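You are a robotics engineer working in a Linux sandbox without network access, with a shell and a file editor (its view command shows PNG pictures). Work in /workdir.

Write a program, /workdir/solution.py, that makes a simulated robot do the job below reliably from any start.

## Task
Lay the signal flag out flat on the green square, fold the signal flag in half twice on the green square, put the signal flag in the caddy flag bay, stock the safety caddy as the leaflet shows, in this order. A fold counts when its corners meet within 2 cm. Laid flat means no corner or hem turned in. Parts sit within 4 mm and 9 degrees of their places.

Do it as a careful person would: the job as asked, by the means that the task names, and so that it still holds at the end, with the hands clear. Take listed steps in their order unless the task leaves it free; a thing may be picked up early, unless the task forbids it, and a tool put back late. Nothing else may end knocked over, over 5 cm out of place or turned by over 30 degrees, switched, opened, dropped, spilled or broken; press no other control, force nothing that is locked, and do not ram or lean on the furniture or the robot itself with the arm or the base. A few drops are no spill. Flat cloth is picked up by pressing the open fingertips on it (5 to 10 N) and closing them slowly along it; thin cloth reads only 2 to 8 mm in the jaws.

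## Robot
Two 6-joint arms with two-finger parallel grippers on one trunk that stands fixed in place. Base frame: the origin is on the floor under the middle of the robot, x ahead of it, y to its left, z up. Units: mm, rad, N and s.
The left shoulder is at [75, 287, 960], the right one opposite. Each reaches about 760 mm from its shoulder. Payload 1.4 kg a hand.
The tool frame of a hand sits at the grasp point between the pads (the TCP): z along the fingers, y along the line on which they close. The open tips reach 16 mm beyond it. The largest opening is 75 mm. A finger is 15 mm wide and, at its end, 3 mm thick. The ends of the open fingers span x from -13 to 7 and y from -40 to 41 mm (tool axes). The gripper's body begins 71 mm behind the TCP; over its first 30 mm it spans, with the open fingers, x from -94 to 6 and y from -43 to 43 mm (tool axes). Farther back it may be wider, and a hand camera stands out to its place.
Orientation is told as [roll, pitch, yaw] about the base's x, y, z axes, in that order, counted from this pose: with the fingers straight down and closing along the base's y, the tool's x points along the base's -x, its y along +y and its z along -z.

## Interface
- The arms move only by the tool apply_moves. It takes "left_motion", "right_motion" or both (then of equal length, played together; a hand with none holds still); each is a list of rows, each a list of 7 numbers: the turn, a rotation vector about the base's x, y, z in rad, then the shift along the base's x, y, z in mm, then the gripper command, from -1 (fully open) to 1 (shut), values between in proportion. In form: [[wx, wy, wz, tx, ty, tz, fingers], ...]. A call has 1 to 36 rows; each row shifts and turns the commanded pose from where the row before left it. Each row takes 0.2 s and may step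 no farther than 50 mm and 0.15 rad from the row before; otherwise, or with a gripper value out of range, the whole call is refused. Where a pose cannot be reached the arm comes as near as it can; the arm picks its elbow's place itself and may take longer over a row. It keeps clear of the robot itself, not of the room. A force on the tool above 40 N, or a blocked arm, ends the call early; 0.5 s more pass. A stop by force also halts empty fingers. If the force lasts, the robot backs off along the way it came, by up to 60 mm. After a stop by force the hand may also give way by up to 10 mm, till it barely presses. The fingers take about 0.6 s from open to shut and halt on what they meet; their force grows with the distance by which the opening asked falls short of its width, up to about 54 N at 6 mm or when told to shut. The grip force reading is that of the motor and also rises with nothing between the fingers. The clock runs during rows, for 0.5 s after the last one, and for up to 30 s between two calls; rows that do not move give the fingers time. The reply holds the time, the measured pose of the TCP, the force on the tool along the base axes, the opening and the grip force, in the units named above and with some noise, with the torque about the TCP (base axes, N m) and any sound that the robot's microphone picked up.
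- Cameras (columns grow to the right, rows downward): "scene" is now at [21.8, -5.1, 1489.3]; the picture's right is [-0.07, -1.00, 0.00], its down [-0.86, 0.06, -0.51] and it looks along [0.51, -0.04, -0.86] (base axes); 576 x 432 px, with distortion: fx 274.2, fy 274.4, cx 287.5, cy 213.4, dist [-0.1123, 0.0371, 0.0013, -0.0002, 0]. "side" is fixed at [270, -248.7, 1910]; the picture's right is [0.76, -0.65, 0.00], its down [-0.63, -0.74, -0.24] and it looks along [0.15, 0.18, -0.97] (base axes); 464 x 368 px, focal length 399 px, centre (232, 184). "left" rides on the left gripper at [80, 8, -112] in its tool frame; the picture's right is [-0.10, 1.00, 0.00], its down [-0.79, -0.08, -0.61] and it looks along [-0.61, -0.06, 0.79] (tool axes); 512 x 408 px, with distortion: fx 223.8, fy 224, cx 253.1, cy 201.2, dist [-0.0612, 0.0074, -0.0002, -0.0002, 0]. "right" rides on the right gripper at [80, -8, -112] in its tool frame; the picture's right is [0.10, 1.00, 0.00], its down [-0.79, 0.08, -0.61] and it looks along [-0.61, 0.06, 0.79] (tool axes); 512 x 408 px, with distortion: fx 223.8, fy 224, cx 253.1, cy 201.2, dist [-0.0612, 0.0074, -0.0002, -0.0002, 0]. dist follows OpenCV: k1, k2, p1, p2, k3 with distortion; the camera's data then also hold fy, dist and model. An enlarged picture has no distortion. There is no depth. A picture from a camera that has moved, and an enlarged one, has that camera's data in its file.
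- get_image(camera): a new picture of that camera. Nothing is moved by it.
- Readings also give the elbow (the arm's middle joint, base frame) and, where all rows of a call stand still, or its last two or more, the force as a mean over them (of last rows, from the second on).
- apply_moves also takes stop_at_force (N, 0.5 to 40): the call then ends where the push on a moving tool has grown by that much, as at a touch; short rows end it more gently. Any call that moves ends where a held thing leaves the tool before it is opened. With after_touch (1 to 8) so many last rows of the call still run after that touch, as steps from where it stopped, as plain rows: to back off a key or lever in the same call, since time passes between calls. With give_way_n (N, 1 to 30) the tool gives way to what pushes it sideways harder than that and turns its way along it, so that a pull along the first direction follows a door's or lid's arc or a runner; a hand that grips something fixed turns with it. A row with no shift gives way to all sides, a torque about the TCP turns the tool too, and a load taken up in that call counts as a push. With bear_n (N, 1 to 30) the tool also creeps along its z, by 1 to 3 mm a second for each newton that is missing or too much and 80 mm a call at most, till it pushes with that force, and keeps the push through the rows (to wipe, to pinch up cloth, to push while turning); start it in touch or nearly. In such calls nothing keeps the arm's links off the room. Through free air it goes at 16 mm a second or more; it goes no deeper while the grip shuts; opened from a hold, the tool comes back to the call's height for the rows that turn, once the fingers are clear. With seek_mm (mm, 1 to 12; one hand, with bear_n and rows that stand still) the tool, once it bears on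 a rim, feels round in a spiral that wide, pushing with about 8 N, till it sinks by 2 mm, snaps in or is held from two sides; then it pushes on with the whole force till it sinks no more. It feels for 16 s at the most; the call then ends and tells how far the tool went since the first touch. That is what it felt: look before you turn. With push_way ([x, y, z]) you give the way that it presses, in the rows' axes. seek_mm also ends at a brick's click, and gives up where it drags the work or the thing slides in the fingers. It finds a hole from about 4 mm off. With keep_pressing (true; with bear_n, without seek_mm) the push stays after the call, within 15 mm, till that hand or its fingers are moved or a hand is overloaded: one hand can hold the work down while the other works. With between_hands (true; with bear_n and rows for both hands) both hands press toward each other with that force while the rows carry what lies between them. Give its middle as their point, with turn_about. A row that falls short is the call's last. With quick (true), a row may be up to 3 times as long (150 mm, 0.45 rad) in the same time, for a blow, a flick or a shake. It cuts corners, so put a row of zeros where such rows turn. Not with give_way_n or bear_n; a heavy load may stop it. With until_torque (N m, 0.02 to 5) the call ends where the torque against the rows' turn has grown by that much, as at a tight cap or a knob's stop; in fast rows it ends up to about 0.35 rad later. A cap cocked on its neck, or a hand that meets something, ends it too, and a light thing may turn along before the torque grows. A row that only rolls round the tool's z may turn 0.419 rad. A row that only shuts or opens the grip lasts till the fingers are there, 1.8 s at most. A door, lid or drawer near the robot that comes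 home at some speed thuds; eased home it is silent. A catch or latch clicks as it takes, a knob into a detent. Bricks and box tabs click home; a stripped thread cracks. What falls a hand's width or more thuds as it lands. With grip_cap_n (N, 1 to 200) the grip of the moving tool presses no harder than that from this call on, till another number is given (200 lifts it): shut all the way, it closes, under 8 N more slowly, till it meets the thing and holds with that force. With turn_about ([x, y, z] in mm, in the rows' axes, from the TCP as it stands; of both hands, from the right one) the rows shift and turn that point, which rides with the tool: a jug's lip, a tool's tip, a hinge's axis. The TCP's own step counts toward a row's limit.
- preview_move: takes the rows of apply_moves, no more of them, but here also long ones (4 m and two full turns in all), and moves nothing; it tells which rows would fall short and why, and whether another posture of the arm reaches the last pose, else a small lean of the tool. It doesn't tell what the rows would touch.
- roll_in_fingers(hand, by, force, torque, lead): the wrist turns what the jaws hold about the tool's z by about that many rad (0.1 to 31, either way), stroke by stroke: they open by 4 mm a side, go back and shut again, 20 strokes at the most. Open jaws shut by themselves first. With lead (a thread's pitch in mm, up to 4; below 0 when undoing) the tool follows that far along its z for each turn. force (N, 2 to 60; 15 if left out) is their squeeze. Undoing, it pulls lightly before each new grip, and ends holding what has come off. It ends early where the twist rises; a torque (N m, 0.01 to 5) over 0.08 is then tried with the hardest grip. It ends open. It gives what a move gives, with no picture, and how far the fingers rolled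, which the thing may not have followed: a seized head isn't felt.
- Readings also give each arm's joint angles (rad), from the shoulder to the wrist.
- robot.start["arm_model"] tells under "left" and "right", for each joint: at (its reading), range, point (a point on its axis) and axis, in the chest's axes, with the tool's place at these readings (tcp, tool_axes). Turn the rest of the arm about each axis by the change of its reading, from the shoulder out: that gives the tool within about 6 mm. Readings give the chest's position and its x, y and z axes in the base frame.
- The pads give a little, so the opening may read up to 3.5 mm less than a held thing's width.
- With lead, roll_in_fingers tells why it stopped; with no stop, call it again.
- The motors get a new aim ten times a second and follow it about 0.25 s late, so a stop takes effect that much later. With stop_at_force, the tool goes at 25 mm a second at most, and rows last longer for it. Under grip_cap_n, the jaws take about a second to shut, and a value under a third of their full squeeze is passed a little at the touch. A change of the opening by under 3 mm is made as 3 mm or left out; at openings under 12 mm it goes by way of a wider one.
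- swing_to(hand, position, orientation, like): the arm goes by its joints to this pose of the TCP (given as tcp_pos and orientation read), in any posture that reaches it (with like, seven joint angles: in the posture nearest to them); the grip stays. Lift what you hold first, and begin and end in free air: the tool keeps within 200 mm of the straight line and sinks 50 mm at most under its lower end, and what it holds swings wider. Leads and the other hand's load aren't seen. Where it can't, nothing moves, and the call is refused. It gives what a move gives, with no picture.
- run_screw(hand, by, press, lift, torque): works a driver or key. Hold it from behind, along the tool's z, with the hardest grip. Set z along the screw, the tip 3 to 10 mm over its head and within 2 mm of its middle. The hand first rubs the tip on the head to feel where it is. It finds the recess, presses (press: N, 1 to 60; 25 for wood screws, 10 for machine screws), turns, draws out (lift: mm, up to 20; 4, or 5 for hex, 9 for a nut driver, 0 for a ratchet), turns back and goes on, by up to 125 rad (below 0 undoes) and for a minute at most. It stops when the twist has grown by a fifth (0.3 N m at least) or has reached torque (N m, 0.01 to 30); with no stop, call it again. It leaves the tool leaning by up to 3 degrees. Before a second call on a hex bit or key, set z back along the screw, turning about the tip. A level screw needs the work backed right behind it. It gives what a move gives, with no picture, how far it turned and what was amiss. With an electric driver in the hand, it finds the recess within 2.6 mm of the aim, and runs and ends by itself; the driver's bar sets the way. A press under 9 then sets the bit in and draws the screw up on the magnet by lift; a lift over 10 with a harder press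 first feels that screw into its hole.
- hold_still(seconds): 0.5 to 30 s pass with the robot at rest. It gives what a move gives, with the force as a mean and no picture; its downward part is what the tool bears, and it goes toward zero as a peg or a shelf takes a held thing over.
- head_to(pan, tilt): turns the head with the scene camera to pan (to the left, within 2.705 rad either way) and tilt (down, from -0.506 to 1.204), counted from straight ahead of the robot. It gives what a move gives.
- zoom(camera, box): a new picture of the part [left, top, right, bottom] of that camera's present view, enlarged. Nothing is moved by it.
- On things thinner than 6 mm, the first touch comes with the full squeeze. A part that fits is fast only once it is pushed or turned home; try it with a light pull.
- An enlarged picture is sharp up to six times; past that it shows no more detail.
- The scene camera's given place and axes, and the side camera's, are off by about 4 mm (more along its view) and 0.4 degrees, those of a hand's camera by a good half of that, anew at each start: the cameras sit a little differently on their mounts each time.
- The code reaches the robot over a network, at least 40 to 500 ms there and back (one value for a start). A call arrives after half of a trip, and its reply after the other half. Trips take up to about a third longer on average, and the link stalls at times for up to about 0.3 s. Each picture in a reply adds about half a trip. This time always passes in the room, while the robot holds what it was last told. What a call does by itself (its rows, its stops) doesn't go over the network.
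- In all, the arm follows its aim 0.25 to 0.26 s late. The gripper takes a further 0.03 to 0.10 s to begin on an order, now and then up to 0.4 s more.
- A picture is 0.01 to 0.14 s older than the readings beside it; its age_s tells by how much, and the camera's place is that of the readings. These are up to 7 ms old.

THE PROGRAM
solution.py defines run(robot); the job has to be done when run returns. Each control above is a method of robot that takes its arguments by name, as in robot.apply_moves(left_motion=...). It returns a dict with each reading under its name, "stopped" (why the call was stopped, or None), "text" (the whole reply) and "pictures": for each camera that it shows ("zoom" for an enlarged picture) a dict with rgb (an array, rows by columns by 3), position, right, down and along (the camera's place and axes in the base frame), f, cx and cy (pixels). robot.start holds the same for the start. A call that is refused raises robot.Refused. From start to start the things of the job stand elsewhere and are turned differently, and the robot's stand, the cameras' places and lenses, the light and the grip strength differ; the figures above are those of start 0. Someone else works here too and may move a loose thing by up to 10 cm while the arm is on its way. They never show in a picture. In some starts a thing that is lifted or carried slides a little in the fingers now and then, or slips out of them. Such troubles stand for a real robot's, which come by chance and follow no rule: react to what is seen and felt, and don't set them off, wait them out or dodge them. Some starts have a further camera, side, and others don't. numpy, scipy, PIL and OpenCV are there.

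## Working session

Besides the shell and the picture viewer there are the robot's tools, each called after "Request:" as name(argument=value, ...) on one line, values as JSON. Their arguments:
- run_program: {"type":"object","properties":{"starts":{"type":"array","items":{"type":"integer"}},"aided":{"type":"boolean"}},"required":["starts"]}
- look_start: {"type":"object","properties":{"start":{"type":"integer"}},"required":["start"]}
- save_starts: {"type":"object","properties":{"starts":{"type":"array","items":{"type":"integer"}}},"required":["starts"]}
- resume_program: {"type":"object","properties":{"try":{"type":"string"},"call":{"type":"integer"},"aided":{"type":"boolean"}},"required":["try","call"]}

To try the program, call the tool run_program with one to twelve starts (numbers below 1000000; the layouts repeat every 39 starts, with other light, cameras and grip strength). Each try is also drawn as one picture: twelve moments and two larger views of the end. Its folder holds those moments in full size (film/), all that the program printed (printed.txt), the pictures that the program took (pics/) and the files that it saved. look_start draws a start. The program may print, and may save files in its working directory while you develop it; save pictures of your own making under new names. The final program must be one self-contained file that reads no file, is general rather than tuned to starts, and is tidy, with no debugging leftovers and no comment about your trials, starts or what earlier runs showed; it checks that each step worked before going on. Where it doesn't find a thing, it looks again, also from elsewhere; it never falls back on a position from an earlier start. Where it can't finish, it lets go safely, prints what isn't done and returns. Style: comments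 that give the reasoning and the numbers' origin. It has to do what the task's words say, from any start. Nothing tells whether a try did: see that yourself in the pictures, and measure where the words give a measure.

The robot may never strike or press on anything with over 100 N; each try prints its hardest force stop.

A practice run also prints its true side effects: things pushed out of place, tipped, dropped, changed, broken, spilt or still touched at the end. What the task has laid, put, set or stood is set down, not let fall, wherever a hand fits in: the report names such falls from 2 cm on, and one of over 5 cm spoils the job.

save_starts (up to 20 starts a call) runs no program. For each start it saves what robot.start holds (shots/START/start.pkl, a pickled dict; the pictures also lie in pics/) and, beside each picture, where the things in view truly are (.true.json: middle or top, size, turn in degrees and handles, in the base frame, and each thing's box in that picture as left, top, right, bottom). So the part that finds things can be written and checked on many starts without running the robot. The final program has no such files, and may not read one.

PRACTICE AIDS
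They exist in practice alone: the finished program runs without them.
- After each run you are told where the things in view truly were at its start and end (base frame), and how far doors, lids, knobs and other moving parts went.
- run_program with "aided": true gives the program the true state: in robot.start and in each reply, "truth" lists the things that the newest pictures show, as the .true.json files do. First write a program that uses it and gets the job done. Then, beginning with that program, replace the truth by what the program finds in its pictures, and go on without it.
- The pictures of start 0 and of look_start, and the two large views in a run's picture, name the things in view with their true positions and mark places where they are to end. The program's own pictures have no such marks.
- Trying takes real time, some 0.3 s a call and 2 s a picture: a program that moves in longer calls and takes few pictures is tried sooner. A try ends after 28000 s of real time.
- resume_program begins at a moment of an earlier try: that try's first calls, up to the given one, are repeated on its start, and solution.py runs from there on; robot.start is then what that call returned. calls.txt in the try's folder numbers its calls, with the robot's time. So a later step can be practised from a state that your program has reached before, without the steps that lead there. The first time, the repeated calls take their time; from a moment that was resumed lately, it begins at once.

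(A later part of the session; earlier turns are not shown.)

Request:
run_program(starts=[1,2,3,4,5,6,7,8,9,10,11,12], aided=true)

```text
start 1: the program ran to its end; ended at 469 s after 215 calls; force stops 0; side effects: none; picture: runs/132_start1/film.png
truly, at the start (base frame, mm): signal flag middle [489.0, 249.0, 743.0], its own corners [[344.0, 408.0, 740.0], [324.0, 111.0, 740.0], [559.0, 306.0, 741.0], [649.0, 409.0, 740.0]], 73% lying open; green square top [435.0, 265.0, 740.0], turned -90.0 degrees; caddy flag bay top [387.0, -85.0, 744.0], turned -90.0 degrees; signal horn middle [485.0, -509.0, 804.0], turned 178.0 degrees; flashlight middle [275.0, -406.0, 797.0], turned 103.0 degrees; spare plug tube middle [461.0, -387.0, 790.0], turned 80.0 degrees; shear pin tube middle [460.0, -247.0, 775.0], turned -164.0 degrees; large bung middle [327.0, -320.0, 782.0], turned -122.0 degrees; medium bung middle [579.0, -302.0, 776.0], turned 136.0 degrees; small bung middle [466.0, -294.0, 770.0], turned 91.0 degrees; patch tub middle [374.0, -451.0, 778.0], turned 118.0 degrees; safety caddy middle [450.0, -85.0, 760.0], turned -90.0 degrees
truly, at the end (base frame, mm): signal flag middle [376.0, -110.0, 749.0], its own corners [[417.0, -15.0, 761.0], [434.0, -24.0, 745.0], [437.0, -24.0, 744.0], [427.0, -34.0, 762.0]], 20% lying open; green square top [435.0, 265.0, 740.0], turned -90.0 degrees; caddy flag bay top [387.0, -85.0, 744.0], turned -90.0 degrees; signal horn middle [485.0, -509.0, 804.0], turned 178.0 degrees; flashlight middle [275.0, -406.0, 797.0], turned 103.0 degrees; spare plug tube middle [461.0, -387.0, 790.0], turned 80.0 degrees; shear pin tube middle [460.0, -247.0, 775.0], turned -164.0 degrees; large bung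 middle [327.0, -320.0, 782.0], turned -122.0 degrees; medium bung middle [579.0, -302.0, 776.0], turned 136.0 degrees; small bung middle [466.0, -294.0, 770.0], turned 91.0 degrees; patch tub middle [374.0, -451.0, 778.0], turned 118.0 degrees

start 2: the program ran to its end; ended at 495 s after 207 calls; force stops 0; side effects: none; picture: runs/132_start2/film.png
truly, at the start (base frame, mm): signal flag middle [428.0, 57.0, 743.0], its own corners [[264.0, 194.0, 740.0], [284.0, -101.0, 740.0], [491.0, 122.0, 741.0], [566.0, 237.0, 740.0]], 74% lying open; green square top [385.0, 65.0, 740.0], turned -90.0 degrees; caddy flag bay top [337.0, -285.0, 744.0], turned -90.0 degrees; signal horn middle [250.0, -458.0, 804.0], turned -14.0 degrees; flashlight middle [541.0, -605.0, 797.0], turned -105.0 degrees; spare plug tube middle [340.0, -595.0, 790.0], turned -40.0 degrees; shear pin tube middle [330.0, -531.0, 775.0], turned -87.0 degrees; large bung middle [409.0, -502.0, 782.0], turned 150.0 degrees; medium bung middle [264.0, -550.0, 776.0], turned -42.0 degrees; small bung middle [307.0, -648.0, 770.0], turned -138.0 degrees; patch tub middle [590.0, -459.0, 778.0], turned -33.0 degrees; safety caddy middle [400.0, -285.0, 760.0], turned -90.0 degrees
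truly, at the end (base frame, mm): signal flag middle [332.0, -302.0, 752.0], its own corners [[243.0, -220.0, 768.0], [314.0, -219.0, 745.0], [400.0, -208.0, 744.0], [399.0, -204.0, 748.0]], 23% lying open; green square top [385.0, 65.0, 740.0], turned -90.0 degrees; caddy flag bay top [337.0, -285.0, 744.0], turned -90.0 degrees; signal horn middle [250.0, -458.0, 804.0], turned -14.0 degrees; flashlight middle [541.0, -605.0, 797.0], turned -105.0 degrees; spare plug tube middle [340.0, -595.0, 790.0], turned -40.0 degrees; shear pin tube middle [330.0, -531.0, 775.0], turned -87.0 degrees; large bung middle [409.0, -502.0, 782.0], turned 150.0 degrees; medium bung middle [264.0, -550.0, 776.0], turned -42.0 degrees; small bung middle [307.0, -648.0, 770.0], turned -138.0 degrees; patch tub middle [590.0, -459.0, 778.0], turned -33.0 degrees

start 3: the program ran to its end; ended at 503 s after 208 calls; force stops 0; side effects: none; picture: runs/132_start3/film.png
truly, at the start (base frame, mm): signal flag middle [406.0, 226.0, 743.0], its own corners [[251.0, 374.0, 740.0], [252.0, 78.0, 740.0], [474.0, 287.0, 741.0], [555.0, 397.0, 740.0]], 74% lying open; green square top [385.0, 165.0, 740.0], turned -90.0 degrees; caddy flag bay top [337.0, -185.0, 744.0], turned -90.0 degrees; signal horn middle [493.0, -414.0, 804.0], turned 88.0 degrees; flashlight middle [448.0, -586.0, 797.0], turned -145.0 degrees; spare plug tube middle [548.0, -353.0, 790.0], turned 94.0 degrees; shear pin tube middle [284.0, -476.0, 775.0], turned -75.0 degrees; large bung middle [541.0, -500.0, 782.0], turned 78.0 degrees; medium bung middle [476.0, -497.0, 776.0], turned 87.0 degrees; small bung middle [401.0, -454.0, 770.0], turned -171.0 degrees; patch tub middle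 [411.0, -380.0, 778.0], turned 134.0 degrees; safety caddy middle [400.0, -185.0, 760.0], turned -90.0 degrees
truly, at the end (base frame, mm): signal flag middle [332.0, -216.0, 754.0], its own corners [[243.0, -130.0, 759.0], [364.0, -155.0, 759.0], [405.0, -157.0, 748.0], [383.0, -109.0, 744.0]], 24% lying open; green square top [385.0, 165.0, 740.0], turned -90.0 degrees; caddy flag bay top [337.0, -185.0, 744.0], turned -90.0 degrees; signal horn middle [493.0, -414.0, 804.0], turned 88.0 degrees; flashlight middle [448.0, -586.0, 797.0], turned -145.0 degrees; spare plug tube middle [548.0, -353.0, 790.0], turned 94.0 degrees; shear pin tube middle [284.0, -476.0, 775.0], turned -75.0 degrees; large bung middle [541.0, -500.0, 782.0], turned 78.0 degrees; medium bung middle [476.0, -497.0, 776.0], turned 87.0 degrees; small bung middle [401.0, -454.0, 770.0], turned -171.0 degrees; patch tub middle [411.0, -380.0, 778.0], turned 134.0 degrees

start 4: the program ran to its end; ended at 481 s after 215 calls; force stops 0; side effects: none; picture: runs/132_start4/film.png
truly, at the start (base frame, mm): signal flag middle [405.0, 248.0, 743.0], its own corners [[246.0, 393.0, 740.0], [254.0, 97.0, 740.0], [471.0, 311.0, 741.0], [550.0, 422.0, 740.0]], 74% lying open; green square top [385.0, 215.0, 740.0], turned -90.0 degrees; caddy flag bay top [337.0, -135.0, 744.0], turned -90.0 degrees; signal horn middle [478.0, -419.0, 804.0], turned -173.0 degrees; flashlight middle [479.0, -318.0, 797.0], turned -49.0 degrees; spare plug tube middle [236.0, -500.0, 790.0], turned 112.0 degrees; shear pin tube middle [384.0, -419.0, 775.0], turned 0.0 degrees; large bung middle [574.0, -480.0, 782.0], turned -177.0 degrees; medium bung middle [289.0, -308.0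, 776.0], turned 157.0 degrees; small bung middle [307.0, -451.0, 770.0], turned -119.0 degrees; patch tub middle [355.0, -307.0, 778.0], turned 51.0 degrees; safety caddy middle [400.0, -135.0, 760.0], turned -90.0 degrees
truly, at the end (base frame, mm): signal flag middle [331.0, -148.0, 749.0], its own corners [[385.0, -55.0, 744.0], [388.0, -58.0, 744.0], [403.0, -76.0, 744.0], [387.0, -72.0, 748.0]], 18% lying open; green square top [385.0, 215.0, 740.0], turned -90.0 degrees; caddy flag bay top [337.0, -135.0, 744.0], turned -90.0 degrees; signal horn middle [478.0, -419.0, 804.0], turned -173.0 degrees; flashlight middle [479.0, -318.0, 797.0], turned -49.0 degrees; spare plug tube middle [236.0, -500.0, 790.0], turned 112.0 degrees; shear pin tube middle [384.0, -419.0, 775.0], turned 0.0 degrees; large bung middle [574.0, -480.0, 782.0], turned -177.0 degrees; medium bung middle [289.0, -308.0, 776.0], turned 157.0 degrees; small bung middle [307.0, -451.0, 770.0], turned -119.0 degrees; patch tub middle [355.0, -307.0, 778.0], turned 51.0 degrees

start 5: the program ran to its end; ended at 519 s after 217 calls; force stops 0; side effects: none; picture: runs/132_start5/film.png
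truly, at the start (base frame, mm): signal flag middle [524.0, 188.0, 743.0], its own corners [[407.0, 367.0, 740.0], [340.0, 80.0, 740.0], [604.0, 232.0, 741.0], [708.0, 321.0, 740.0]], 74% lying open; green square top [485.0, 165.0, 740.0], turned -90.0 degrees; caddy flag bay top [437.0, -185.0, 744.0], turned -90.0 degrees; signal horn middle [344.0, -497.0, 804.0], turned -89.0 degrees; flashlight middle [675.0, -384.0, 797.0], turned -139.0 degrees; spare plug tube middle [553.0, -406.0, 790.0], turned -67.0 degrees; shear pin tube middle [603.0, -505.0, 775.0], turned 167.0 degrees; large bung middle [472.0, -405.0, 782.0], turned -118.0 degrees; medium bung middle [529.0, -502.0, 776.0], turned 10.0 degrees; small bung middle [347.0, -372.0, 770.0], turned 57.0 degrees; patch tub middle [699.0, -532.0, 778.0], turned 63.0 degrees; safety caddy middle [500.0, -185.0, 760.0], turned -90.0 degrees
truly, at the end (base frame, mm): signal flag middle [432.0, -205.0, 749.0], its own corners [[477.0, -119.0, 760.0], [498.0, -122.0, 745.0], [505.0, -115.0, 744.0], [485.0, -127.0, 765.0]], 20% lying open; green square top [485.0, 165.0, 740.0], turned -90.0 degrees; caddy flag bay top [437.0, -185.0, 744.0], turned -90.0 degrees; signal horn middle [344.0, -497.0, 804.0], turned -89.0 degrees; flashlight middle [675.0, -384.0, 797.0], turned -139.0 degrees; spare plug tube middle [553.0, -406.0, 790.0], turned -67.0 degrees; shear pin tube middle [603.0, -505.0, 775.0], turned 167.0 degrees; large bung middle [472.0, -405.0, 782.0], turned -118.0 degrees; medium bung middle [529.0, -502.0, 776.0], turned 10.0 degrees; small bung middle [347.0, -372.0, 770.0], turned 57.0 degrees; patch tub middle [699.0, -532.0, 778.0], turned 63.0 degrees

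start 6: the program ran to its end; ended at 486 s after 216 calls; force stops 0; side effects: none; picture: runs/132_start6/film.png
truly, at the start (base frame, mm): signal flag middle [449.0, 106.0, 743.0], its own corners [[302.0, 263.0, 740.0], [287.0, -33.0, 740.0], [520.0, 163.0, 741.0], [607.0, 268.0, 740.0]], 74% lying open; green square top [435.0, 115.0, 740.0], turned -90.0 degrees; caddy flag bay top [387.0, -235.0, 744.0], turned -90.0 degrees; signal horn middle [546.0, -601.0, 804.0], turned 3.0 degrees; flashlight middle [245.0, -379.0, 797.0], turned -29.0 degrees; spare plug tube middle [536.0, -460.0, 790.0], turned -33.0 degrees; shear pin tube middle [303.0, -458.0, 775.0], turned -100.0 degrees; large bung middle [566.0, -530.0, 782.0], turned 43.0 degrees; medium bung middle [330.0, -405.0, 776.0], turned -78.0 degrees; small bung middle [456.0, -439.0, 770.0], turned 122.0 degrees; patch tub middle [369.0, -501.0, 778.0], turned 18.0 degrees; safety caddy middle [450.0, -235.0, 760.0], turned -90.0 degrees
truly, at the end (base frame, mm): signal flag middle [382.0, -256.0, 748.0], its own corners [[451.0, -160.0, 744.0], [443.0, -176.0, 744.0], [439.0, -171.0, 744.0], [456.0, -185.0, 747.0]], 21% lying open; green square top [435.0, 115.0, 740.0], turned -90.0 degrees; caddy flag bay top [387.0, -235.0, 744.0], turned -90.0 degrees; signal horn middle [546.0, -601.0, 804.0], turned 3.0 degrees; flashlight middle [245.0, -379.0, 797.0], turned -29.0 degrees; spare plug tube middle [536.0, -460.0, 790.0], turned -33.0 degrees; shear pin tube middle [303.0, -458.0, 775.0], turned -100.0 degrees; large bung middle [566.0, -530.0, 782.0], turned 43.0 degrees; medium bung middle [330.0, -405.0, 776.0], turned -78.0 degrees; small bung middle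 [456.0, -439.0, 770.0], turned 122.0 degrees; patch tub middle [369.0, -501.0, 778.0], turned 18.0 degrees

start 7: the program ran to its end; ended at 496 s after 207 calls; force stops 0; side effects: none; picture: runs/132_start7/film.png
truly, at the start (base frame, mm): signal flag middle [488.0, 92.0, 743.0], its own corners [[359.0, 263.0, 740.0], [312.0, -29.0, 740.0], [565.0, 141.0, 741.0], [663.0, 236.0, 740.0]], 73% lying open; green square top [485.0, 65.0, 740.0], turned -90.0 degrees; caddy flag bay top [437.0, -285.0, 744.0], turned -90.0 degrees; signal horn middle [487.0, -545.0, 804.0], turned 176.0 degrees; flashlight middle [694.0, -443.0, 797.0], turned -169.0 degrees; spare plug tube middle [342.0, -532.0, 790.0], turned 60.0 degrees; shear pin tube middle [525.0, -719.0, 775.0], turned 115.0 degrees; large bung middle [433.0, -471.0, 782.0], turned -46.0 degrees; medium bung middle [572.0, -475.0, 776.0], turned -57.0 degrees; small bung middle [466.0, -609.0, 770.0], turned 148.0 degrees; patch tub middle [586.0, -557.0, 778.0], turned 58.0 degrees
truly, at the end (base frame, mm): signal flag middle [429.0, -310.0, 749.0], its own corners [[501.0, -223.0, 744.0], [496.0, -235.0, 744.0], [493.0, -230.0, 744.0], [497.0, -240.0, 748.0]], 17% lying open; green square top [485.0, 65.0, 740.0], turned -90.0 degrees; caddy flag bay top [437.0, -285.0, 744.0], turned -90.0 degrees; signal horn middle [487.0, -545.0, 804.0], turned 176.0 degrees; flashlight middle [694.0, -443.0, 797.0], turned -169.0 degrees; spare plug tube middle [342.0, -532.0, 790.0], turned 60.0 degrees; shear pin tube middle [525.0, -719.0, 775.0], turned 115.0 degrees; large bung middle [433.0, -471.0, 782.0], turned -46.0 degrees; medium bung middle [572.0, -475.0, 776.0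], turned -57.0 degrees; small bung middle [466.0, -609.0, 770.0], turned 148.0 degrees; patch tub middle [586.0, -557.0, 778.0], turned 58.0 degrees

start 8: the program ran to its end; ended at 459 s after 205 calls; force stops 0; side effects: none; picture: runs/132_start8/film.png
truly, at the start (base frame, mm): signal flag middle [432.0, 244.0, 743.0], its own corners [[259.0, 370.0, 740.0], [298.0, 78.0, 740.0], [492.0, 313.0, 741.0], [557.0, 432.0, 740.0]], 74% lying open; green square top [435.0, 265.0, 740.0], turned -90.0 degrees; caddy flag bay top [387.0, -85.0, 744.0], turned -90.0 degrees; signal horn middle [760.0, -279.0, 804.0], turned 140.0 degrees; flashlight middle [442.0, -398.0, 797.0], turned 173.0 degrees; spare plug tube middle [348.0, -430.0, 790.0], turned -127.0 degrees; shear pin tube middle [545.0, -348.0, 775.0], turned 41.0 degrees; large bung middle [366.0, -329.0, 782.0], turned 138.0 degrees; medium bung middle [458.0, -341.0, 776.0], turned -82.0 degrees; small bung middle [294.0, -288.0, 770.0], turned 55.0 degrees; patch tub middle [295.0, -370.0, 778.0], turned 179.0 degrees; safety caddy middle [450.0, -85.0, 760.0], turned -90.0 degrees
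truly, at the end (base frame, mm): signal flag middle [386.0, -104.0, 750.0], its own corners [[455.0, -22.0, 745.0], [437.0, -15.0, 750.0], [444.0, -17.0, 744.0], [452.0, -35.0, 748.0]], 19% lying open; green square top [435.0, 265.0, 740.0], turned -90.0 degrees; caddy flag bay top [386.0, -86.0, 744.0], turned -90.0 degrees; signal horn middle [760.0, -279.0, 804.0], turned 140.0 degrees; flashlight middle [442.0, -398.0, 797.0], turned 173.0 degrees; spare plug tube middle [348.0, -430.0, 790.0], turned -127.0 degrees; shear pin tube middle [545.0, -348.0, 775.0], turned 41.0 degrees; large bung middle [366.0, -329.0, 782.0], turned 138.0 degrees; medium bung middle [458.0, -341.0, 776.0], turned -82.0 degrees; small bung middle [294.0, -288.0, 770.0], turned 55.0 degrees; patch tub middle [295.0, -370.0, 778.0], turned 179.0 degrees

start 9: the program ran to its end; ended at 487 s after 214 calls; force stops 0; side effects: none; picture: runs/132_start9/film.png
truly, at the start (base frame, mm): signal flag middle [480.0, 224.0, 743.0], its own corners [[330.0, 377.0, 740.0], [321.0, 81.0, 740.0], [550.0, 282.0, 741.0], [635.0, 389.0, 740.0]], 74% lying open; green square top [435.0, 215.0, 740.0], turned -90.0 degrees; caddy flag bay top [387.0, -135.0, 744.0], turned -90.0 degrees; signal horn middle [344.0, -391.0, 804.0], turned 115.0 degrees; flashlight middle [591.0, -375.0, 797.0], turned -27.0 degrees; spare plug tube middle [465.0, -376.0, 790.0], turned -173.0 degrees; shear pin tube middle [260.0, -338.0, 775.0], turned 173.0 degrees; large bung middle [388.0, -304.0, 782.0], turned -103.0 degrees; medium bung middle [588.0, -483.0, 776.0], turned -137.0 degrees; small bung middle [331.0, -307.0, 770.0], turned 122.0 degrees; patch tub middle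 [486.0, -307.0, 778.0], turned 159.0 degrees; safety caddy middle [450.0, -135.0, 760.0], turned -90.0 degrees
truly, at the end (base frame, mm): signal flag middle [381.0, -160.0, 750.0], its own corners [[449.0, -77.0, 753.0], [433.0, -75.0, 749.0], [431.0, -71.0, 746.0], [436.0, -75.0, 752.0]], 18% lying open; green square top [435.0, 215.0, 740.0], turned -90.0 degrees; caddy flag bay top [387.0, -135.0, 744.0], turned -90.0 degrees; signal horn middle [344.0, -391.0, 804.0], turned 115.0 degrees; flashlight middle [591.0, -375.0, 797.0], turned -27.0 degrees; spare plug tube middle [465.0, -376.0, 790.0], turned -173.0 degrees; shear pin tube middle [260.0, -338.0, 775.0], turned 173.0 degrees; large bung middle [388.0, -304.0, 782.0], turned -103.0 degrees; medium bung middle [588.0, -483.0, 776.0], turned -137.0 degrees; small bung middle [331.0, -307.0, 770.0], turned 122.0 degrees; patch tub middle [486.0, -307.0, 778.0], turned 159.0 degrees

start 10: the program ran to its end; ended at 515 s after 218 calls; force stops 0; side effects: none; picture: runs/132_start10/film.png
truly, at the start (base frame, mm): signal flag middle [473.0, 227.0, 743.0], its own corners [[319.0, 375.0, 740.0], [318.0, 80.0, 740.0], [541.0, 288.0, 741.0], [624.0, 396.0, 740.0]], 73% lying open; green square top [435.0, 165.0, 740.0], turned -90.0 degrees; caddy flag bay top [387.0, -185.0, 744.0], turned -90.0 degrees; signal horn middle [525.0, -440.0, 804.0], turned 0.0 degrees; flashlight middle [356.0, -448.0, 797.0], turned 126.0 degrees; spare plug tube middle [431.0, -448.0, 790.0], turned 119.0 degrees; shear pin tube middle [318.0, -338.0, 775.0], turned -179.0 degrees; large bung middle [446.0, -568.0, 782.0], turned -8.0 degrees; medium bung middle [274.0, -394.0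, 776.0], turned -152.0 degrees; small bung middle [475.0, -355.0, 770.0], turned -168.0 degrees; patch tub middle [551.0, -362.0, 778.0], turned 156.0 degrees; safety caddy middle [450.0, -185.0, 760.0], turned -90.0 degrees
truly, at the end (base frame, mm): signal flag middle [384.0, -197.0, 751.0], its own corners [[444.0, -115.0, 753.0], [433.0, -142.0, 756.0], [463.0, -121.0, 744.0], [453.0, -146.0, 765.0]], 17% lying open; green square top [435.0, 165.0, 740.0], turned -90.0 degrees; caddy flag bay top [387.0, -185.0, 744.0], turned -90.0 degrees; signal horn middle [525.0, -440.0, 804.0], turned 0.0 degrees; flashlight middle [356.0, -448.0, 797.0], turned 126.0 degrees; spare plug tube middle [431.0, -448.0, 790.0], turned 119.0 degrees; shear pin tube middle [318.0, -338.0, 775.0], turned -179.0 degrees; large bung middle [446.0, -568.0, 782.0], turned -8.0 degrees; medium bung middle [274.0, -394.0, 776.0], turned -152.0 degrees; small bung middle [475.0, -355.0, 770.0], turned -168.0 degrees; patch tub middle [551.0, -362.0, 778.0], turned 156.0 degrees

start 11: the program ran to its end; ended at 443 s after 206 calls; force stops 0; side effects: none; picture: runs/132_start11/film.png
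truly, at the start (base frame, mm): signal flag middle [449.0, 167.0, 743.0], its own corners [[329.0, 345.0, 740.0], [266.0, 57.0, 740.0], [529.0, 211.0, 741.0], [631.0, 302.0, 740.0]], 74% lying open; green square top [385.0, 165.0, 740.0], turned -90.0 degrees; caddy flag bay top [337.0, -185.0, 744.0], turned -90.0 degrees; signal horn middle [652.0, -438.0, 804.0], turned -76.0 degrees; flashlight middle [303.0, -545.0, 797.0], turned 157.0 degrees; spare plug tube middle [480.0, -347.0, 790.0], turned -63.0 degrees; shear pin tube middle [485.0, -452.0, 775.0], turned 175.0 degrees; large bung middle [409.0, -369.0, 782.0], turned -14.0 degrees; medium bung middle [535.0, -413.0, 776.0], turned -122.0 degrees; small bung middle [323.0, -487.0, 770.0], turned 9.0 degrees; patch tub middle [228.0, -357.0, 778.0], turned -52.0 degrees; safety caddy middle [400.0, -185.0, 760.0], turned -90.0 degrees
truly, at the end (base frame, mm): signal flag middle [328.0, -196.0, 749.0], its own corners [[373.0, -102.0, 758.0], [379.0, -95.0, 765.0], [399.0, -109.0, 746.0], [383.0, -135.0, 756.0]], 20% lying open; green square top [385.0, 165.0, 740.0], turned -90.0 degrees; caddy flag bay top [337.0, -185.0, 744.0], turned -90.0 degrees; signal horn middle [652.0, -438.0, 804.0], turned -76.0 degrees; flashlight middle [303.0, -545.0, 797.0], turned 157.0 degrees; spare plug tube middle [480.0, -347.0, 790.0], turned -63.0 degrees; shear pin tube middle [485.0, -452.0, 775.0], turned 175.0 degrees; large bung middle [409.0, -369.0, 782.0], turned -14.0 degrees; medium bung middle [535.0, -413.0, 776.0], turned -122.0 degrees; small bung middle [323.0, -487.0, 770.0], turned 9.0 degrees; patch tub middle [228.0, -357.0, 778.0], turned -52.0 degrees

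start 12: the program ran to its end; ended at 555 s after 223 calls; force stops 0; side effects: none; picture: runs/132_start12/film.png
truly, at the start (base frame, mm): signal flag middle [430.0, 161.0, 743.0], its own corners [[312.0, 340.0, 740.0], [247.0, 52.0, 740.0], [510.0, 206.0, 741.0], [614.0, 294.0, 740.0]], 74% lying open; green square top [385.0, 165.0, 740.0], turned -90.0 degrees; caddy flag bay top [337.0, -185.0, 744.0], turned -90.0 degrees; signal horn middle [384.0, -355.0, 804.0], turned -143.0 degrees; flashlight middle [603.0, -537.0, 797.0], turned 177.0 degrees; spare plug tube middle [625.0, -451.0, 790.0], turned 79.0 degrees; shear pin tube middle [335.0, -537.0, 775.0], turned 13.0 degrees; large bung middle [423.0, -540.0, 782.0], turned 168.0 degrees; medium bung middle [485.0, -370.0, 776.0], turned -87.0 degrees; small bung middle [234.0, -423.0, 770.0], turned -111.0 degrees; patch tub middle [332.0, -465.0, 778.0], turned -130.0 degrees; safety caddy middle [400.0, -185.0, 760.0], turned -90.0 degrees
truly, at the end (base frame, mm): signal flag middle [330.0, -199.0, 749.0], its own corners [[358.0, -124.0, 745.0], [383.0, -107.0, 744.0], [417.0, -123.0, 744.0], [394.0, -124.0, 745.0]], 21% lying open; green square top [385.0, 165.0, 740.0], turned -90.0 degrees; caddy flag bay top [337.0, -185.0, 744.0], turned -90.0 degrees; signal horn middle [384.0, -355.0, 804.0], turned -143.0 degrees; flashlight middle [603.0, -537.0, 797.0], turned 177.0 degrees; spare plug tube middle [625.0, -451.0, 790.0], turned 79.0 degrees; shear pin tube middle [335.0, -537.0, 775.0], turned 13.0 degrees; large bung middle [423.0, -540.0, 782.0], turned 168.0 degrees; medium bung middle [485.0, -370.0, 776.0], turned -87.0 degrees; small bung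 middle [234.0, -423.0, 770.0], turned -111.0 degrees; patch tub middle [332.0, -465.0, 778.0], turned -130.0 degrees
```

Request:
run_program(starts=[13,14,15,17,18,19,20,21], aided=true)

```text
start 13: the program ran to its end; ended at 534 s after 277 calls; force stops 0; side effects: none; picture: runs/133_start13/film.png
truly, at the start (base frame, mm): signal flag middle [374.0, 94.0, 743.0], its own corners [[210.0, 231.0, 740.0], [230.0, -64.0, 740.0], [438.0, 159.0, 741.0], [512.0, 274.0, 740.0]], 74% lying open; green square top [385.0, 115.0, 740.0], turned -90.0 degrees; caddy flag bay top [337.0, -235.0, 744.0], turned -90.0 degrees; signal horn middle [447.0, -556.0, 804.0], turned -11.0 degrees; flashlight middle [436.0, -455.0, 797.0], turned 87.0 degrees; spare plug tube middle [314.0, -460.0, 790.0], turned 134.0 degrees; shear pin tube middle [536.0, -504.0, 775.0], turned 130.0 degrees; large bung middle [309.0, -590.0, 782.0], turned 1.0 degrees; medium bung middle [213.0, -471.0, 776.0], turned 150.0 degrees; small bung middle [432.0, -388.0, 770.0], turned 2.0 degrees; patch tub middle [354.0, -399.0, 778.0], turned -80.0 degrees; safety caddy middle [400.0, -235.0, 760.0], turned -90.0 degrees
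truly, at the end (base frame, mm): signal flag middle [374.0, 94.0, 743.0], its own corners [[210.0, 231.0, 740.0], [230.0, -64.0, 740.0], [438.0, 159.0, 741.0], [512.0, 274.0, 740.0]], 74% lying open; green square top [385.0, 115.0, 740.0], turned -90.0 degrees; caddy flag bay top [337.0, -235.0, 744.0], turned -90.0 degrees; signal horn middle [521.0, -154.0, 808.0], turned 124.0 degrees; flashlight middle [521.0, -216.0, 801.0], turned 124.0 degrees; spare plug tube middle [521.0, -272.0, 794.0], turned 109.0 degrees; shear pin tube middle [521.0, -320.0, 779.0], turned 155.0 degrees; large bung middle [463.0, -153.0, 786.0], turned 51.0 degrees; medium bung middle [463.0, -212.0, 780.0], turned 1.0 degrees; small bung middle [519.0, -384.0, 749.0], turned 18.0 degrees; patch tub middle [462.0, -317.0, 782.0], turned -69.0 degrees

start 14: the program ran to its end; ended at 730 s after 321 calls; force stops 0; side effects: none; picture: runs/133_start14/film.png
truly, at the start (base frame, mm): signal flag middle [437.0, 75.0, 743.0], its own corners [[292.0, 233.0, 740.0], [273.0, -62.0, 740.0], [508.0, 132.0, 741.0], [597.0, 236.0, 740.0]], 74% lying open; green square top [385.0, 65.0, 740.0], turned -90.0 degrees; caddy flag bay top [337.0, -285.0, 744.0], turned -90.0 degrees; signal horn middle [373.0, -542.0, 804.0], turned -36.0 degrees; flashlight middle [480.0, -455.0, 797.0], turned -4.0 degrees; spare plug tube middle [530.0, -511.0, 790.0], turned -71.0 degrees; shear pin tube middle [403.0, -464.0, 775.0], turned -5.0 degrees; large bung middle [252.0, -639.0, 782.0], turned -91.0 degrees; medium bung middle [287.0, -506.0, 776.0], turned 50.0 degrees; small bung middle [455.0, -655.0, 770.0], turned -21.0 degrees; patch tub middle [205.0, -516.0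, 778.0], turned -61.0 degrees; safety caddy middle [400.0, -285.0, 760.0], turned -90.0 degrees
truly, at the end (base frame, mm): signal flag middle [437.0, 75.0, 743.0], its own corners [[292.0, 233.0, 740.0], [273.0, -62.0, 740.0], [508.0, 132.0, 741.0], [597.0, 236.0, 740.0]], 74% lying open; green square top [385.0, 65.0, 740.0], turned -90.0 degrees; caddy flag bay top [337.0, -285.0, 744.0], turned -90.0 degrees; signal horn middle [520.0, -205.0, 808.0], turned 90.0 degrees; flashlight middle [521.0, -266.0, 801.0], turned 17.0 degrees; spare plug tube middle [521.0, -321.0, 794.0], turned 36.0 degrees; shear pin tube middle [523.0, -371.0, 779.0], turned 10.0 degrees; large bung middle [463.0, -202.0, 786.0], turned -32.0 degrees; medium bung middle [464.0, -261.0, 780.0], turned 83.0 degrees; small bung middle [464.0, -310.0, 774.0], turned 105.0 degrees; patch tub middle [462.0, -367.0, 782.0], turned -14.0 degrees

start 15: the program ran to its end; ended at 711 s after 330 calls; force stops 0; side effects: none; picture: runs/133_start15/film.png
truly, at the start (base frame, mm): signal flag middle [359.0, 174.0, 743.0], its own corners [[192.0, 308.0, 740.0], [218.0, 13.0, 740.0], [420.0, 240.0, 741.0], [493.0, 356.0, 740.0]], 74% lying open; green square top [385.0, 115.0, 740.0], turned -90.0 degrees; caddy flag bay top [337.0, -235.0, 744.0], turned -90.0 degrees; signal horn middle [375.0, -484.0, 804.0], turned 179.0 degrees; flashlight middle [476.0, -591.0, 797.0], turned -146.0 degrees; spare plug tube middle [269.0, -393.0, 790.0], turned -9.0 degrees; shear pin tube middle [434.0, -430.0, 775.0], turned -50.0 degrees; large bung middle [523.0, -440.0, 782.0], turned -12.0 degrees; medium bung middle [196.0, -431.0, 776.0], turned -75.0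 degrees; small bung middle [262.0, -503.0, 770.0], turned -32.0 degrees; patch tub middle [442.0, -680.0, 778.0], turned -3.0 degrees; safety caddy middle [400.0, -235.0, 760.0], turned -90.0 degrees
truly, at the end (base frame, mm): signal flag middle [359.0, 174.0, 743.0], its own corners [[192.0, 307.0, 740.0], [221.0, 12.0, 740.0], [420.0, 242.0, 741.0], [493.0, 357.0, 740.0]], 73% lying open; green square top [385.0, 115.0, 740.0], turned -90.0 degrees; caddy flag bay top [337.0, -235.0, 744.0], turned -90.0 degrees; signal horn middle [564.0, 209.0, 764.0], turned -91.0 degrees; flashlight middle [522.0, -218.0, 801.0], turned -100.0 degrees; spare plug tube middle [521.0, -271.0, 794.0], turned -38.0 degrees; shear pin tube middle [521.0, -320.0, 779.0], turned -27.0 degrees; large bung middle [462.0, -151.0, 786.0], turned 4.0 degrees; medium bung middle [196.0, -431.0, 776.0], turned -75.0 degrees; small bung middle [463.0, -261.0, 774.0], turned -4.0 degrees; patch tub middle [464.0, -317.0, 782.0], turned 120.0 degrees

start 17: the program ran to its end; ended at 633 s after 323 calls; force stops 1, the hardest at 40 N; side effects: none; picture: runs/133_start17/film.png
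truly, at the start (base frame, mm): signal flag middle [546.0, 113.0, 743.0], its own corners [[407.0, 276.0, 740.0], [378.0, -18.0, 740.0], [620.0, 167.0, 741.0], [712.0, 268.0, 740.0]], 74% lying open; green square top [485.0, 115.0, 740.0], turned -90.0 degrees; caddy flag bay top [437.0, -235.0, 744.0], turned -90.0 degrees; signal horn middle [471.0, -511.0, 804.0], turned 40.0 degrees; flashlight middle [326.0, -559.0, 797.0], turned 149.0 degrees; spare plug tube middle [488.0, -415.0, 790.0], turned -110.0 degrees; shear pin tube middle [399.0, -428.0, 775.0], turned 167.0 degrees; large bung middle [569.0, -558.0, 782.0], turned 168.0 degrees; medium bung middle [397.0, -490.0, 776.0], turned -150.0 degrees; small bung middle [457.0, -625.0, 770.0], turned -141.0 degrees; patch tub middle [704.0, -558.0, 778.0], turned -34.0 degrees; safety caddy middle [500.0, -235.0, 760.0], turned -90.0 degrees
truly, at the end (base frame, mm): signal flag middle [546.0, 113.0, 743.0], its own corners [[407.0, 276.0, 740.0], [378.0, -18.0, 740.0], [620.0, 167.0, 741.0], [712.0, 268.0, 740.0]], 74% lying open; green square top [485.0, 115.0, 740.0], turned -90.0 degrees; caddy flag bay top [437.0, -235.0, 744.0], turned -90.0 degrees; signal horn middle [622.0, -155.0, 808.0], turned 19.0 degrees; flashlight middle [622.0, -217.0, 801.0], turned -159.0 degrees; spare plug tube middle [621.0, -271.0, 794.0], turned -54.0 degrees; shear pin tube middle [621.0, -322.0, 779.0], turned -172.0 degrees; large bung middle [564.0, -152.0, 786.0], turned -148.0 degrees; medium bung middle [562.0, -212.0, 780.0], turned -130.0 degrees; small bung middle [562.0, -262.0, 774.0], turned -100.0 degrees; patch tub middle [547.0, -329.0, 794.0], turned -19.0 degrees

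start 18: the program ran to its end; ended at 764 s after 349 calls; force stops 0; side effects: none; picture: runs/133_start18/film.png
truly, at the start (base frame, mm): signal flag middle [420.0, 297.0, 743.0], its own corners [[260.0, 439.0, 740.0], [271.0, 144.0, 740.0], [485.0, 361.0, 741.0], [564.0, 473.0, 740.0]], 74% lying open; green square top [435.0, 265.0, 740.0], turned -90.0 degrees; caddy flag bay top [387.0, -85.0, 744.0], turned -90.0 degrees; signal horn middle [419.0, -476.0, 804.0], turned 90.0 degrees; flashlight middle [491.0, -391.0, 797.0], turned -178.0 degrees; spare plug tube middle [408.0, -243.0, 790.0], turned 30.0 degrees; shear pin tube middle [379.0, -302.0, 775.0], turned 34.0 degrees; large bung middle [654.0, -338.0, 782.0], turned 124.0 degrees; medium bung middle [298.0, -407.0, 776.0], turned -58.0 degrees; small bung middle [463.0, -251.0, 770.0], turned 178.0 degrees; patch tub middle [492.0, -328.0, 778.0], turned 67.0 degrees; safety caddy middle [450.0, -85.0, 760.0], turned -90.0 degrees
truly, at the end (base frame, mm): signal flag middle [420.0, 297.0, 743.0], its own corners [[260.0, 439.0, 740.0], [271.0, 144.0, 740.0], [485.0, 361.0, 741.0], [564.0, 473.0, 740.0]], 74% lying open; green square top [435.0, 265.0, 740.0], turned -90.0 degrees; caddy flag bay top [387.0, -85.0, 744.0], turned -90.0 degrees; signal horn middle [572.0, -6.0, 808.0], turned 86.0 degrees; flashlight middle [572.0, -67.0, 801.0], turned -145.0 degrees; spare plug tube middle [572.0, -120.0, 794.0], turned 83.0 degrees; shear pin tube middle [571.0, -172.0, 779.0], turned -50.0 degrees; large bung middle [514.0, -3.0, 786.0], turned 145.0 degrees; medium bung middle [514.0, -60.0, 780.0], turned -38.0 degrees; small bung middle [514.0, -111.0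, 774.0], turned -171.0 degrees; patch tub middle [512.0, -168.0, 782.0], turned 51.0 degrees

start 19: the program ran to its end; ended at 697 s after 309 calls; force stops 0; side effects: none; picture: runs/133_start19/film.png
truly, at the start (base frame, mm): signal flag middle [402.0, 196.0, 743.0], its own corners [[236.0, 331.0, 740.0], [260.0, 37.0, 740.0], [464.0, 263.0, 741.0], [537.0, 378.0, 740.0]], 74% lying open; green square top [435.0, 165.0, 740.0], turned -90.0 degrees; caddy flag bay top [387.0, -185.0, 744.0], turned -90.0 degrees; signal horn middle [294.0, -381.0, 804.0], turned 178.0 degrees; flashlight middle [497.0, -522.0, 797.0], turned -161.0 degrees; spare plug tube middle [355.0, -382.0, 790.0], turned -158.0 degrees; shear pin tube middle [278.0, -500.0, 775.0], turned -79.0 degrees; large bung middle [584.0, -419.0, 782.0], turned 9.0 degrees; medium bung middle [340.0, -442.0, 776.0], turned -32.0 degrees; small bung middle [599.0, -357.0, 770.0], turned 66.0 degrees; patch tub middle [484.0, -377.0, 778.0], turned -77.0 degrees; safety caddy middle [450.0, -185.0, 760.0], turned -90.0 degrees
truly, at the end (base frame, mm): signal flag middle [402.0, 196.0, 743.0], its own corners [[236.0, 331.0, 740.0], [260.0, 37.0, 740.0], [464.0, 263.0, 741.0], [537.0, 378.0, 740.0]], 74% lying open; green square top [435.0, 165.0, 740.0], turned -90.0 degrees; caddy flag bay top [387.0, -185.0, 744.0], turned -90.0 degrees; signal horn middle [571.0, -106.0, 808.0], turned -158.0 degrees; flashlight middle [571.0, -167.0, 801.0], turned -113.0 degrees; spare plug tube middle [571.0, -221.0, 794.0], turned 150.0 degrees; shear pin tube middle [570.0, -272.0, 779.0], turned -35.0 degrees; large bung middle [512.0, -102.0, 786.0], turned 25.0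 degrees; medium bung middle [513.0, -161.0, 780.0], turned -17.0 degrees; small bung middle [512.0, -212.0, 774.0], turned 83.0 degrees; patch tub middle [512.0, -267.0, 782.0], turned -74.0 degrees

start 20: the program ran to its end; ended at 320 s after 185 calls; force stops 0; side effects: caddy horn is still touched; picture: runs/133_start20/film.png
truly, at the start (base frame, mm): signal flag middle [428.0, 290.0, 743.0], its own corners [[294.0, 457.0, 740.0], [255.0, 164.0, 740.0], [503.0, 341.0, 741.0], [599.0, 438.0, 740.0]], 74% lying open; green square top [435.0, 265.0, 740.0], turned -90.0 degrees; caddy flag bay top [387.0, -85.0, 744.0], turned -90.0 degrees; signal horn middle [331.0, -250.0, 804.0], turned 91.0 degrees; flashlight middle [583.0, -268.0, 797.0], turned -107.0 degrees; spare plug tube middle [543.0, -454.0, 790.0], turned 144.0 degrees; shear pin tube middle [371.0, -329.0, 775.0], turned 93.0 degrees; large bung middle [281.0, -336.0, 782.0], turned -125.0 degrees; medium bung middle [476.0, -270.0, 776.0], turned -163.0 degrees; small bung middle [729.0, -347.0, 770.0], turned 58.0 degrees; patch tub middle [305.0, -454.0, 778.0], turned -81.0 degrees; safety caddy middle [450.0, -85.0, 760.0], turned -90.0 degrees
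truly, at the end (base frame, mm): signal flag middle [428.0, 290.0, 743.0], its own corners [[294.0, 457.0, 740.0], [255.0, 164.0, 740.0], [503.0, 341.0, 741.0], [599.0, 438.0, 740.0]], 74% lying open; green square top [435.0, 265.0, 740.0], turned -90.0 degrees; caddy flag bay top [387.0, -85.0, 744.0], turned -90.0 degrees; signal horn middle [107.0, -619.0, 976.0], turned 17.0 degrees; flashlight middle [571.0, -67.0, 801.0], turned -87.0 degrees; spare plug tube middle [543.0, -454.0, 790.0], turned 144.0 degrees; shear pin tube middle [371.0, -329.0, 775.0], turned 93.0 degrees; large bung middle [281.0, -336.0, 782.0], turned -125.0 degrees; medium bung middle [476.0, -270.0, 776.0], turned -163.0 degrees; small bung middle [729.0, -347.0, 770.0], turned 58.0 degrees; patch tub middle [305.0, -454.0, 778.0], turned -81.0 degrees

start 21: the program ran to its end; ended at 584 s after 310 calls; force stops 0; side effects: none; picture: runs/133_start21/film.png
truly, at the start (base frame, mm): signal flag middle [515.0, 201.0, 743.0], its own corners [[345.0, 331.0, 740.0], [378.0, 37.0, 740.0], [575.0, 270.0, 741.0], [645.0, 387.0, 740.0]], 74% lying open; green square top [485.0, 215.0, 740.0], turned -90.0 degrees; caddy flag bay top [437.0, -135.0, 744.0], turned -90.0 degrees; signal horn middle [362.0, -394.0, 804.0], turned 39.0 degrees; flashlight middle [524.0, -396.0, 797.0], turned -15.0 degrees; spare plug tube middle [515.0, -539.0, 790.0], turned 64.0 degrees; shear pin tube middle [567.0, -303.0, 775.0], turned 74.0 degrees; large bung middle [430.0, -559.0, 782.0], turned 15.0 degrees; medium bung middle [646.0, -366.0, 776.0], turned -133.0 degrees; small bung middle [526.0, -454.0, 770.0], turned 71.0 degrees; patch tub middle [455.0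, -339.0, 778.0], turned 171.0 degrees; safety caddy middle [500.0, -135.0, 760.0], turned -90.0 degrees
truly, at the end (base frame, mm): signal flag middle [515.0, 201.0, 743.0], its own corners [[345.0, 331.0, 740.0], [378.0, 37.0, 740.0], [575.0, 270.0, 741.0], [645.0, 387.0, 740.0]], 74% lying open; green square top [485.0, 215.0, 740.0], turned -90.0 degrees; caddy flag bay top [437.0, -135.0, 744.0], turned -90.0 degrees; signal horn middle [621.0, -55.0, 808.0], turned 43.0 degrees; flashlight middle [621.0, -118.0, 801.0], turned 27.0 degrees; spare plug tube middle [621.0, -172.0, 794.0], turned 131.0 degrees; shear pin tube middle [621.0, -222.0, 779.0], turned 80.0 degrees; large bung middle [563.0, -53.0, 786.0], turned 80.0 degrees; medium bung middle [564.0, -110.0, 780.0], turned 165.0 degrees; small bung middle [564.0, -162.0, 774.0], turned 110.0 degrees; patch tub middle [563.0, -218.0, 782.0], turned -154.0 degrees
```

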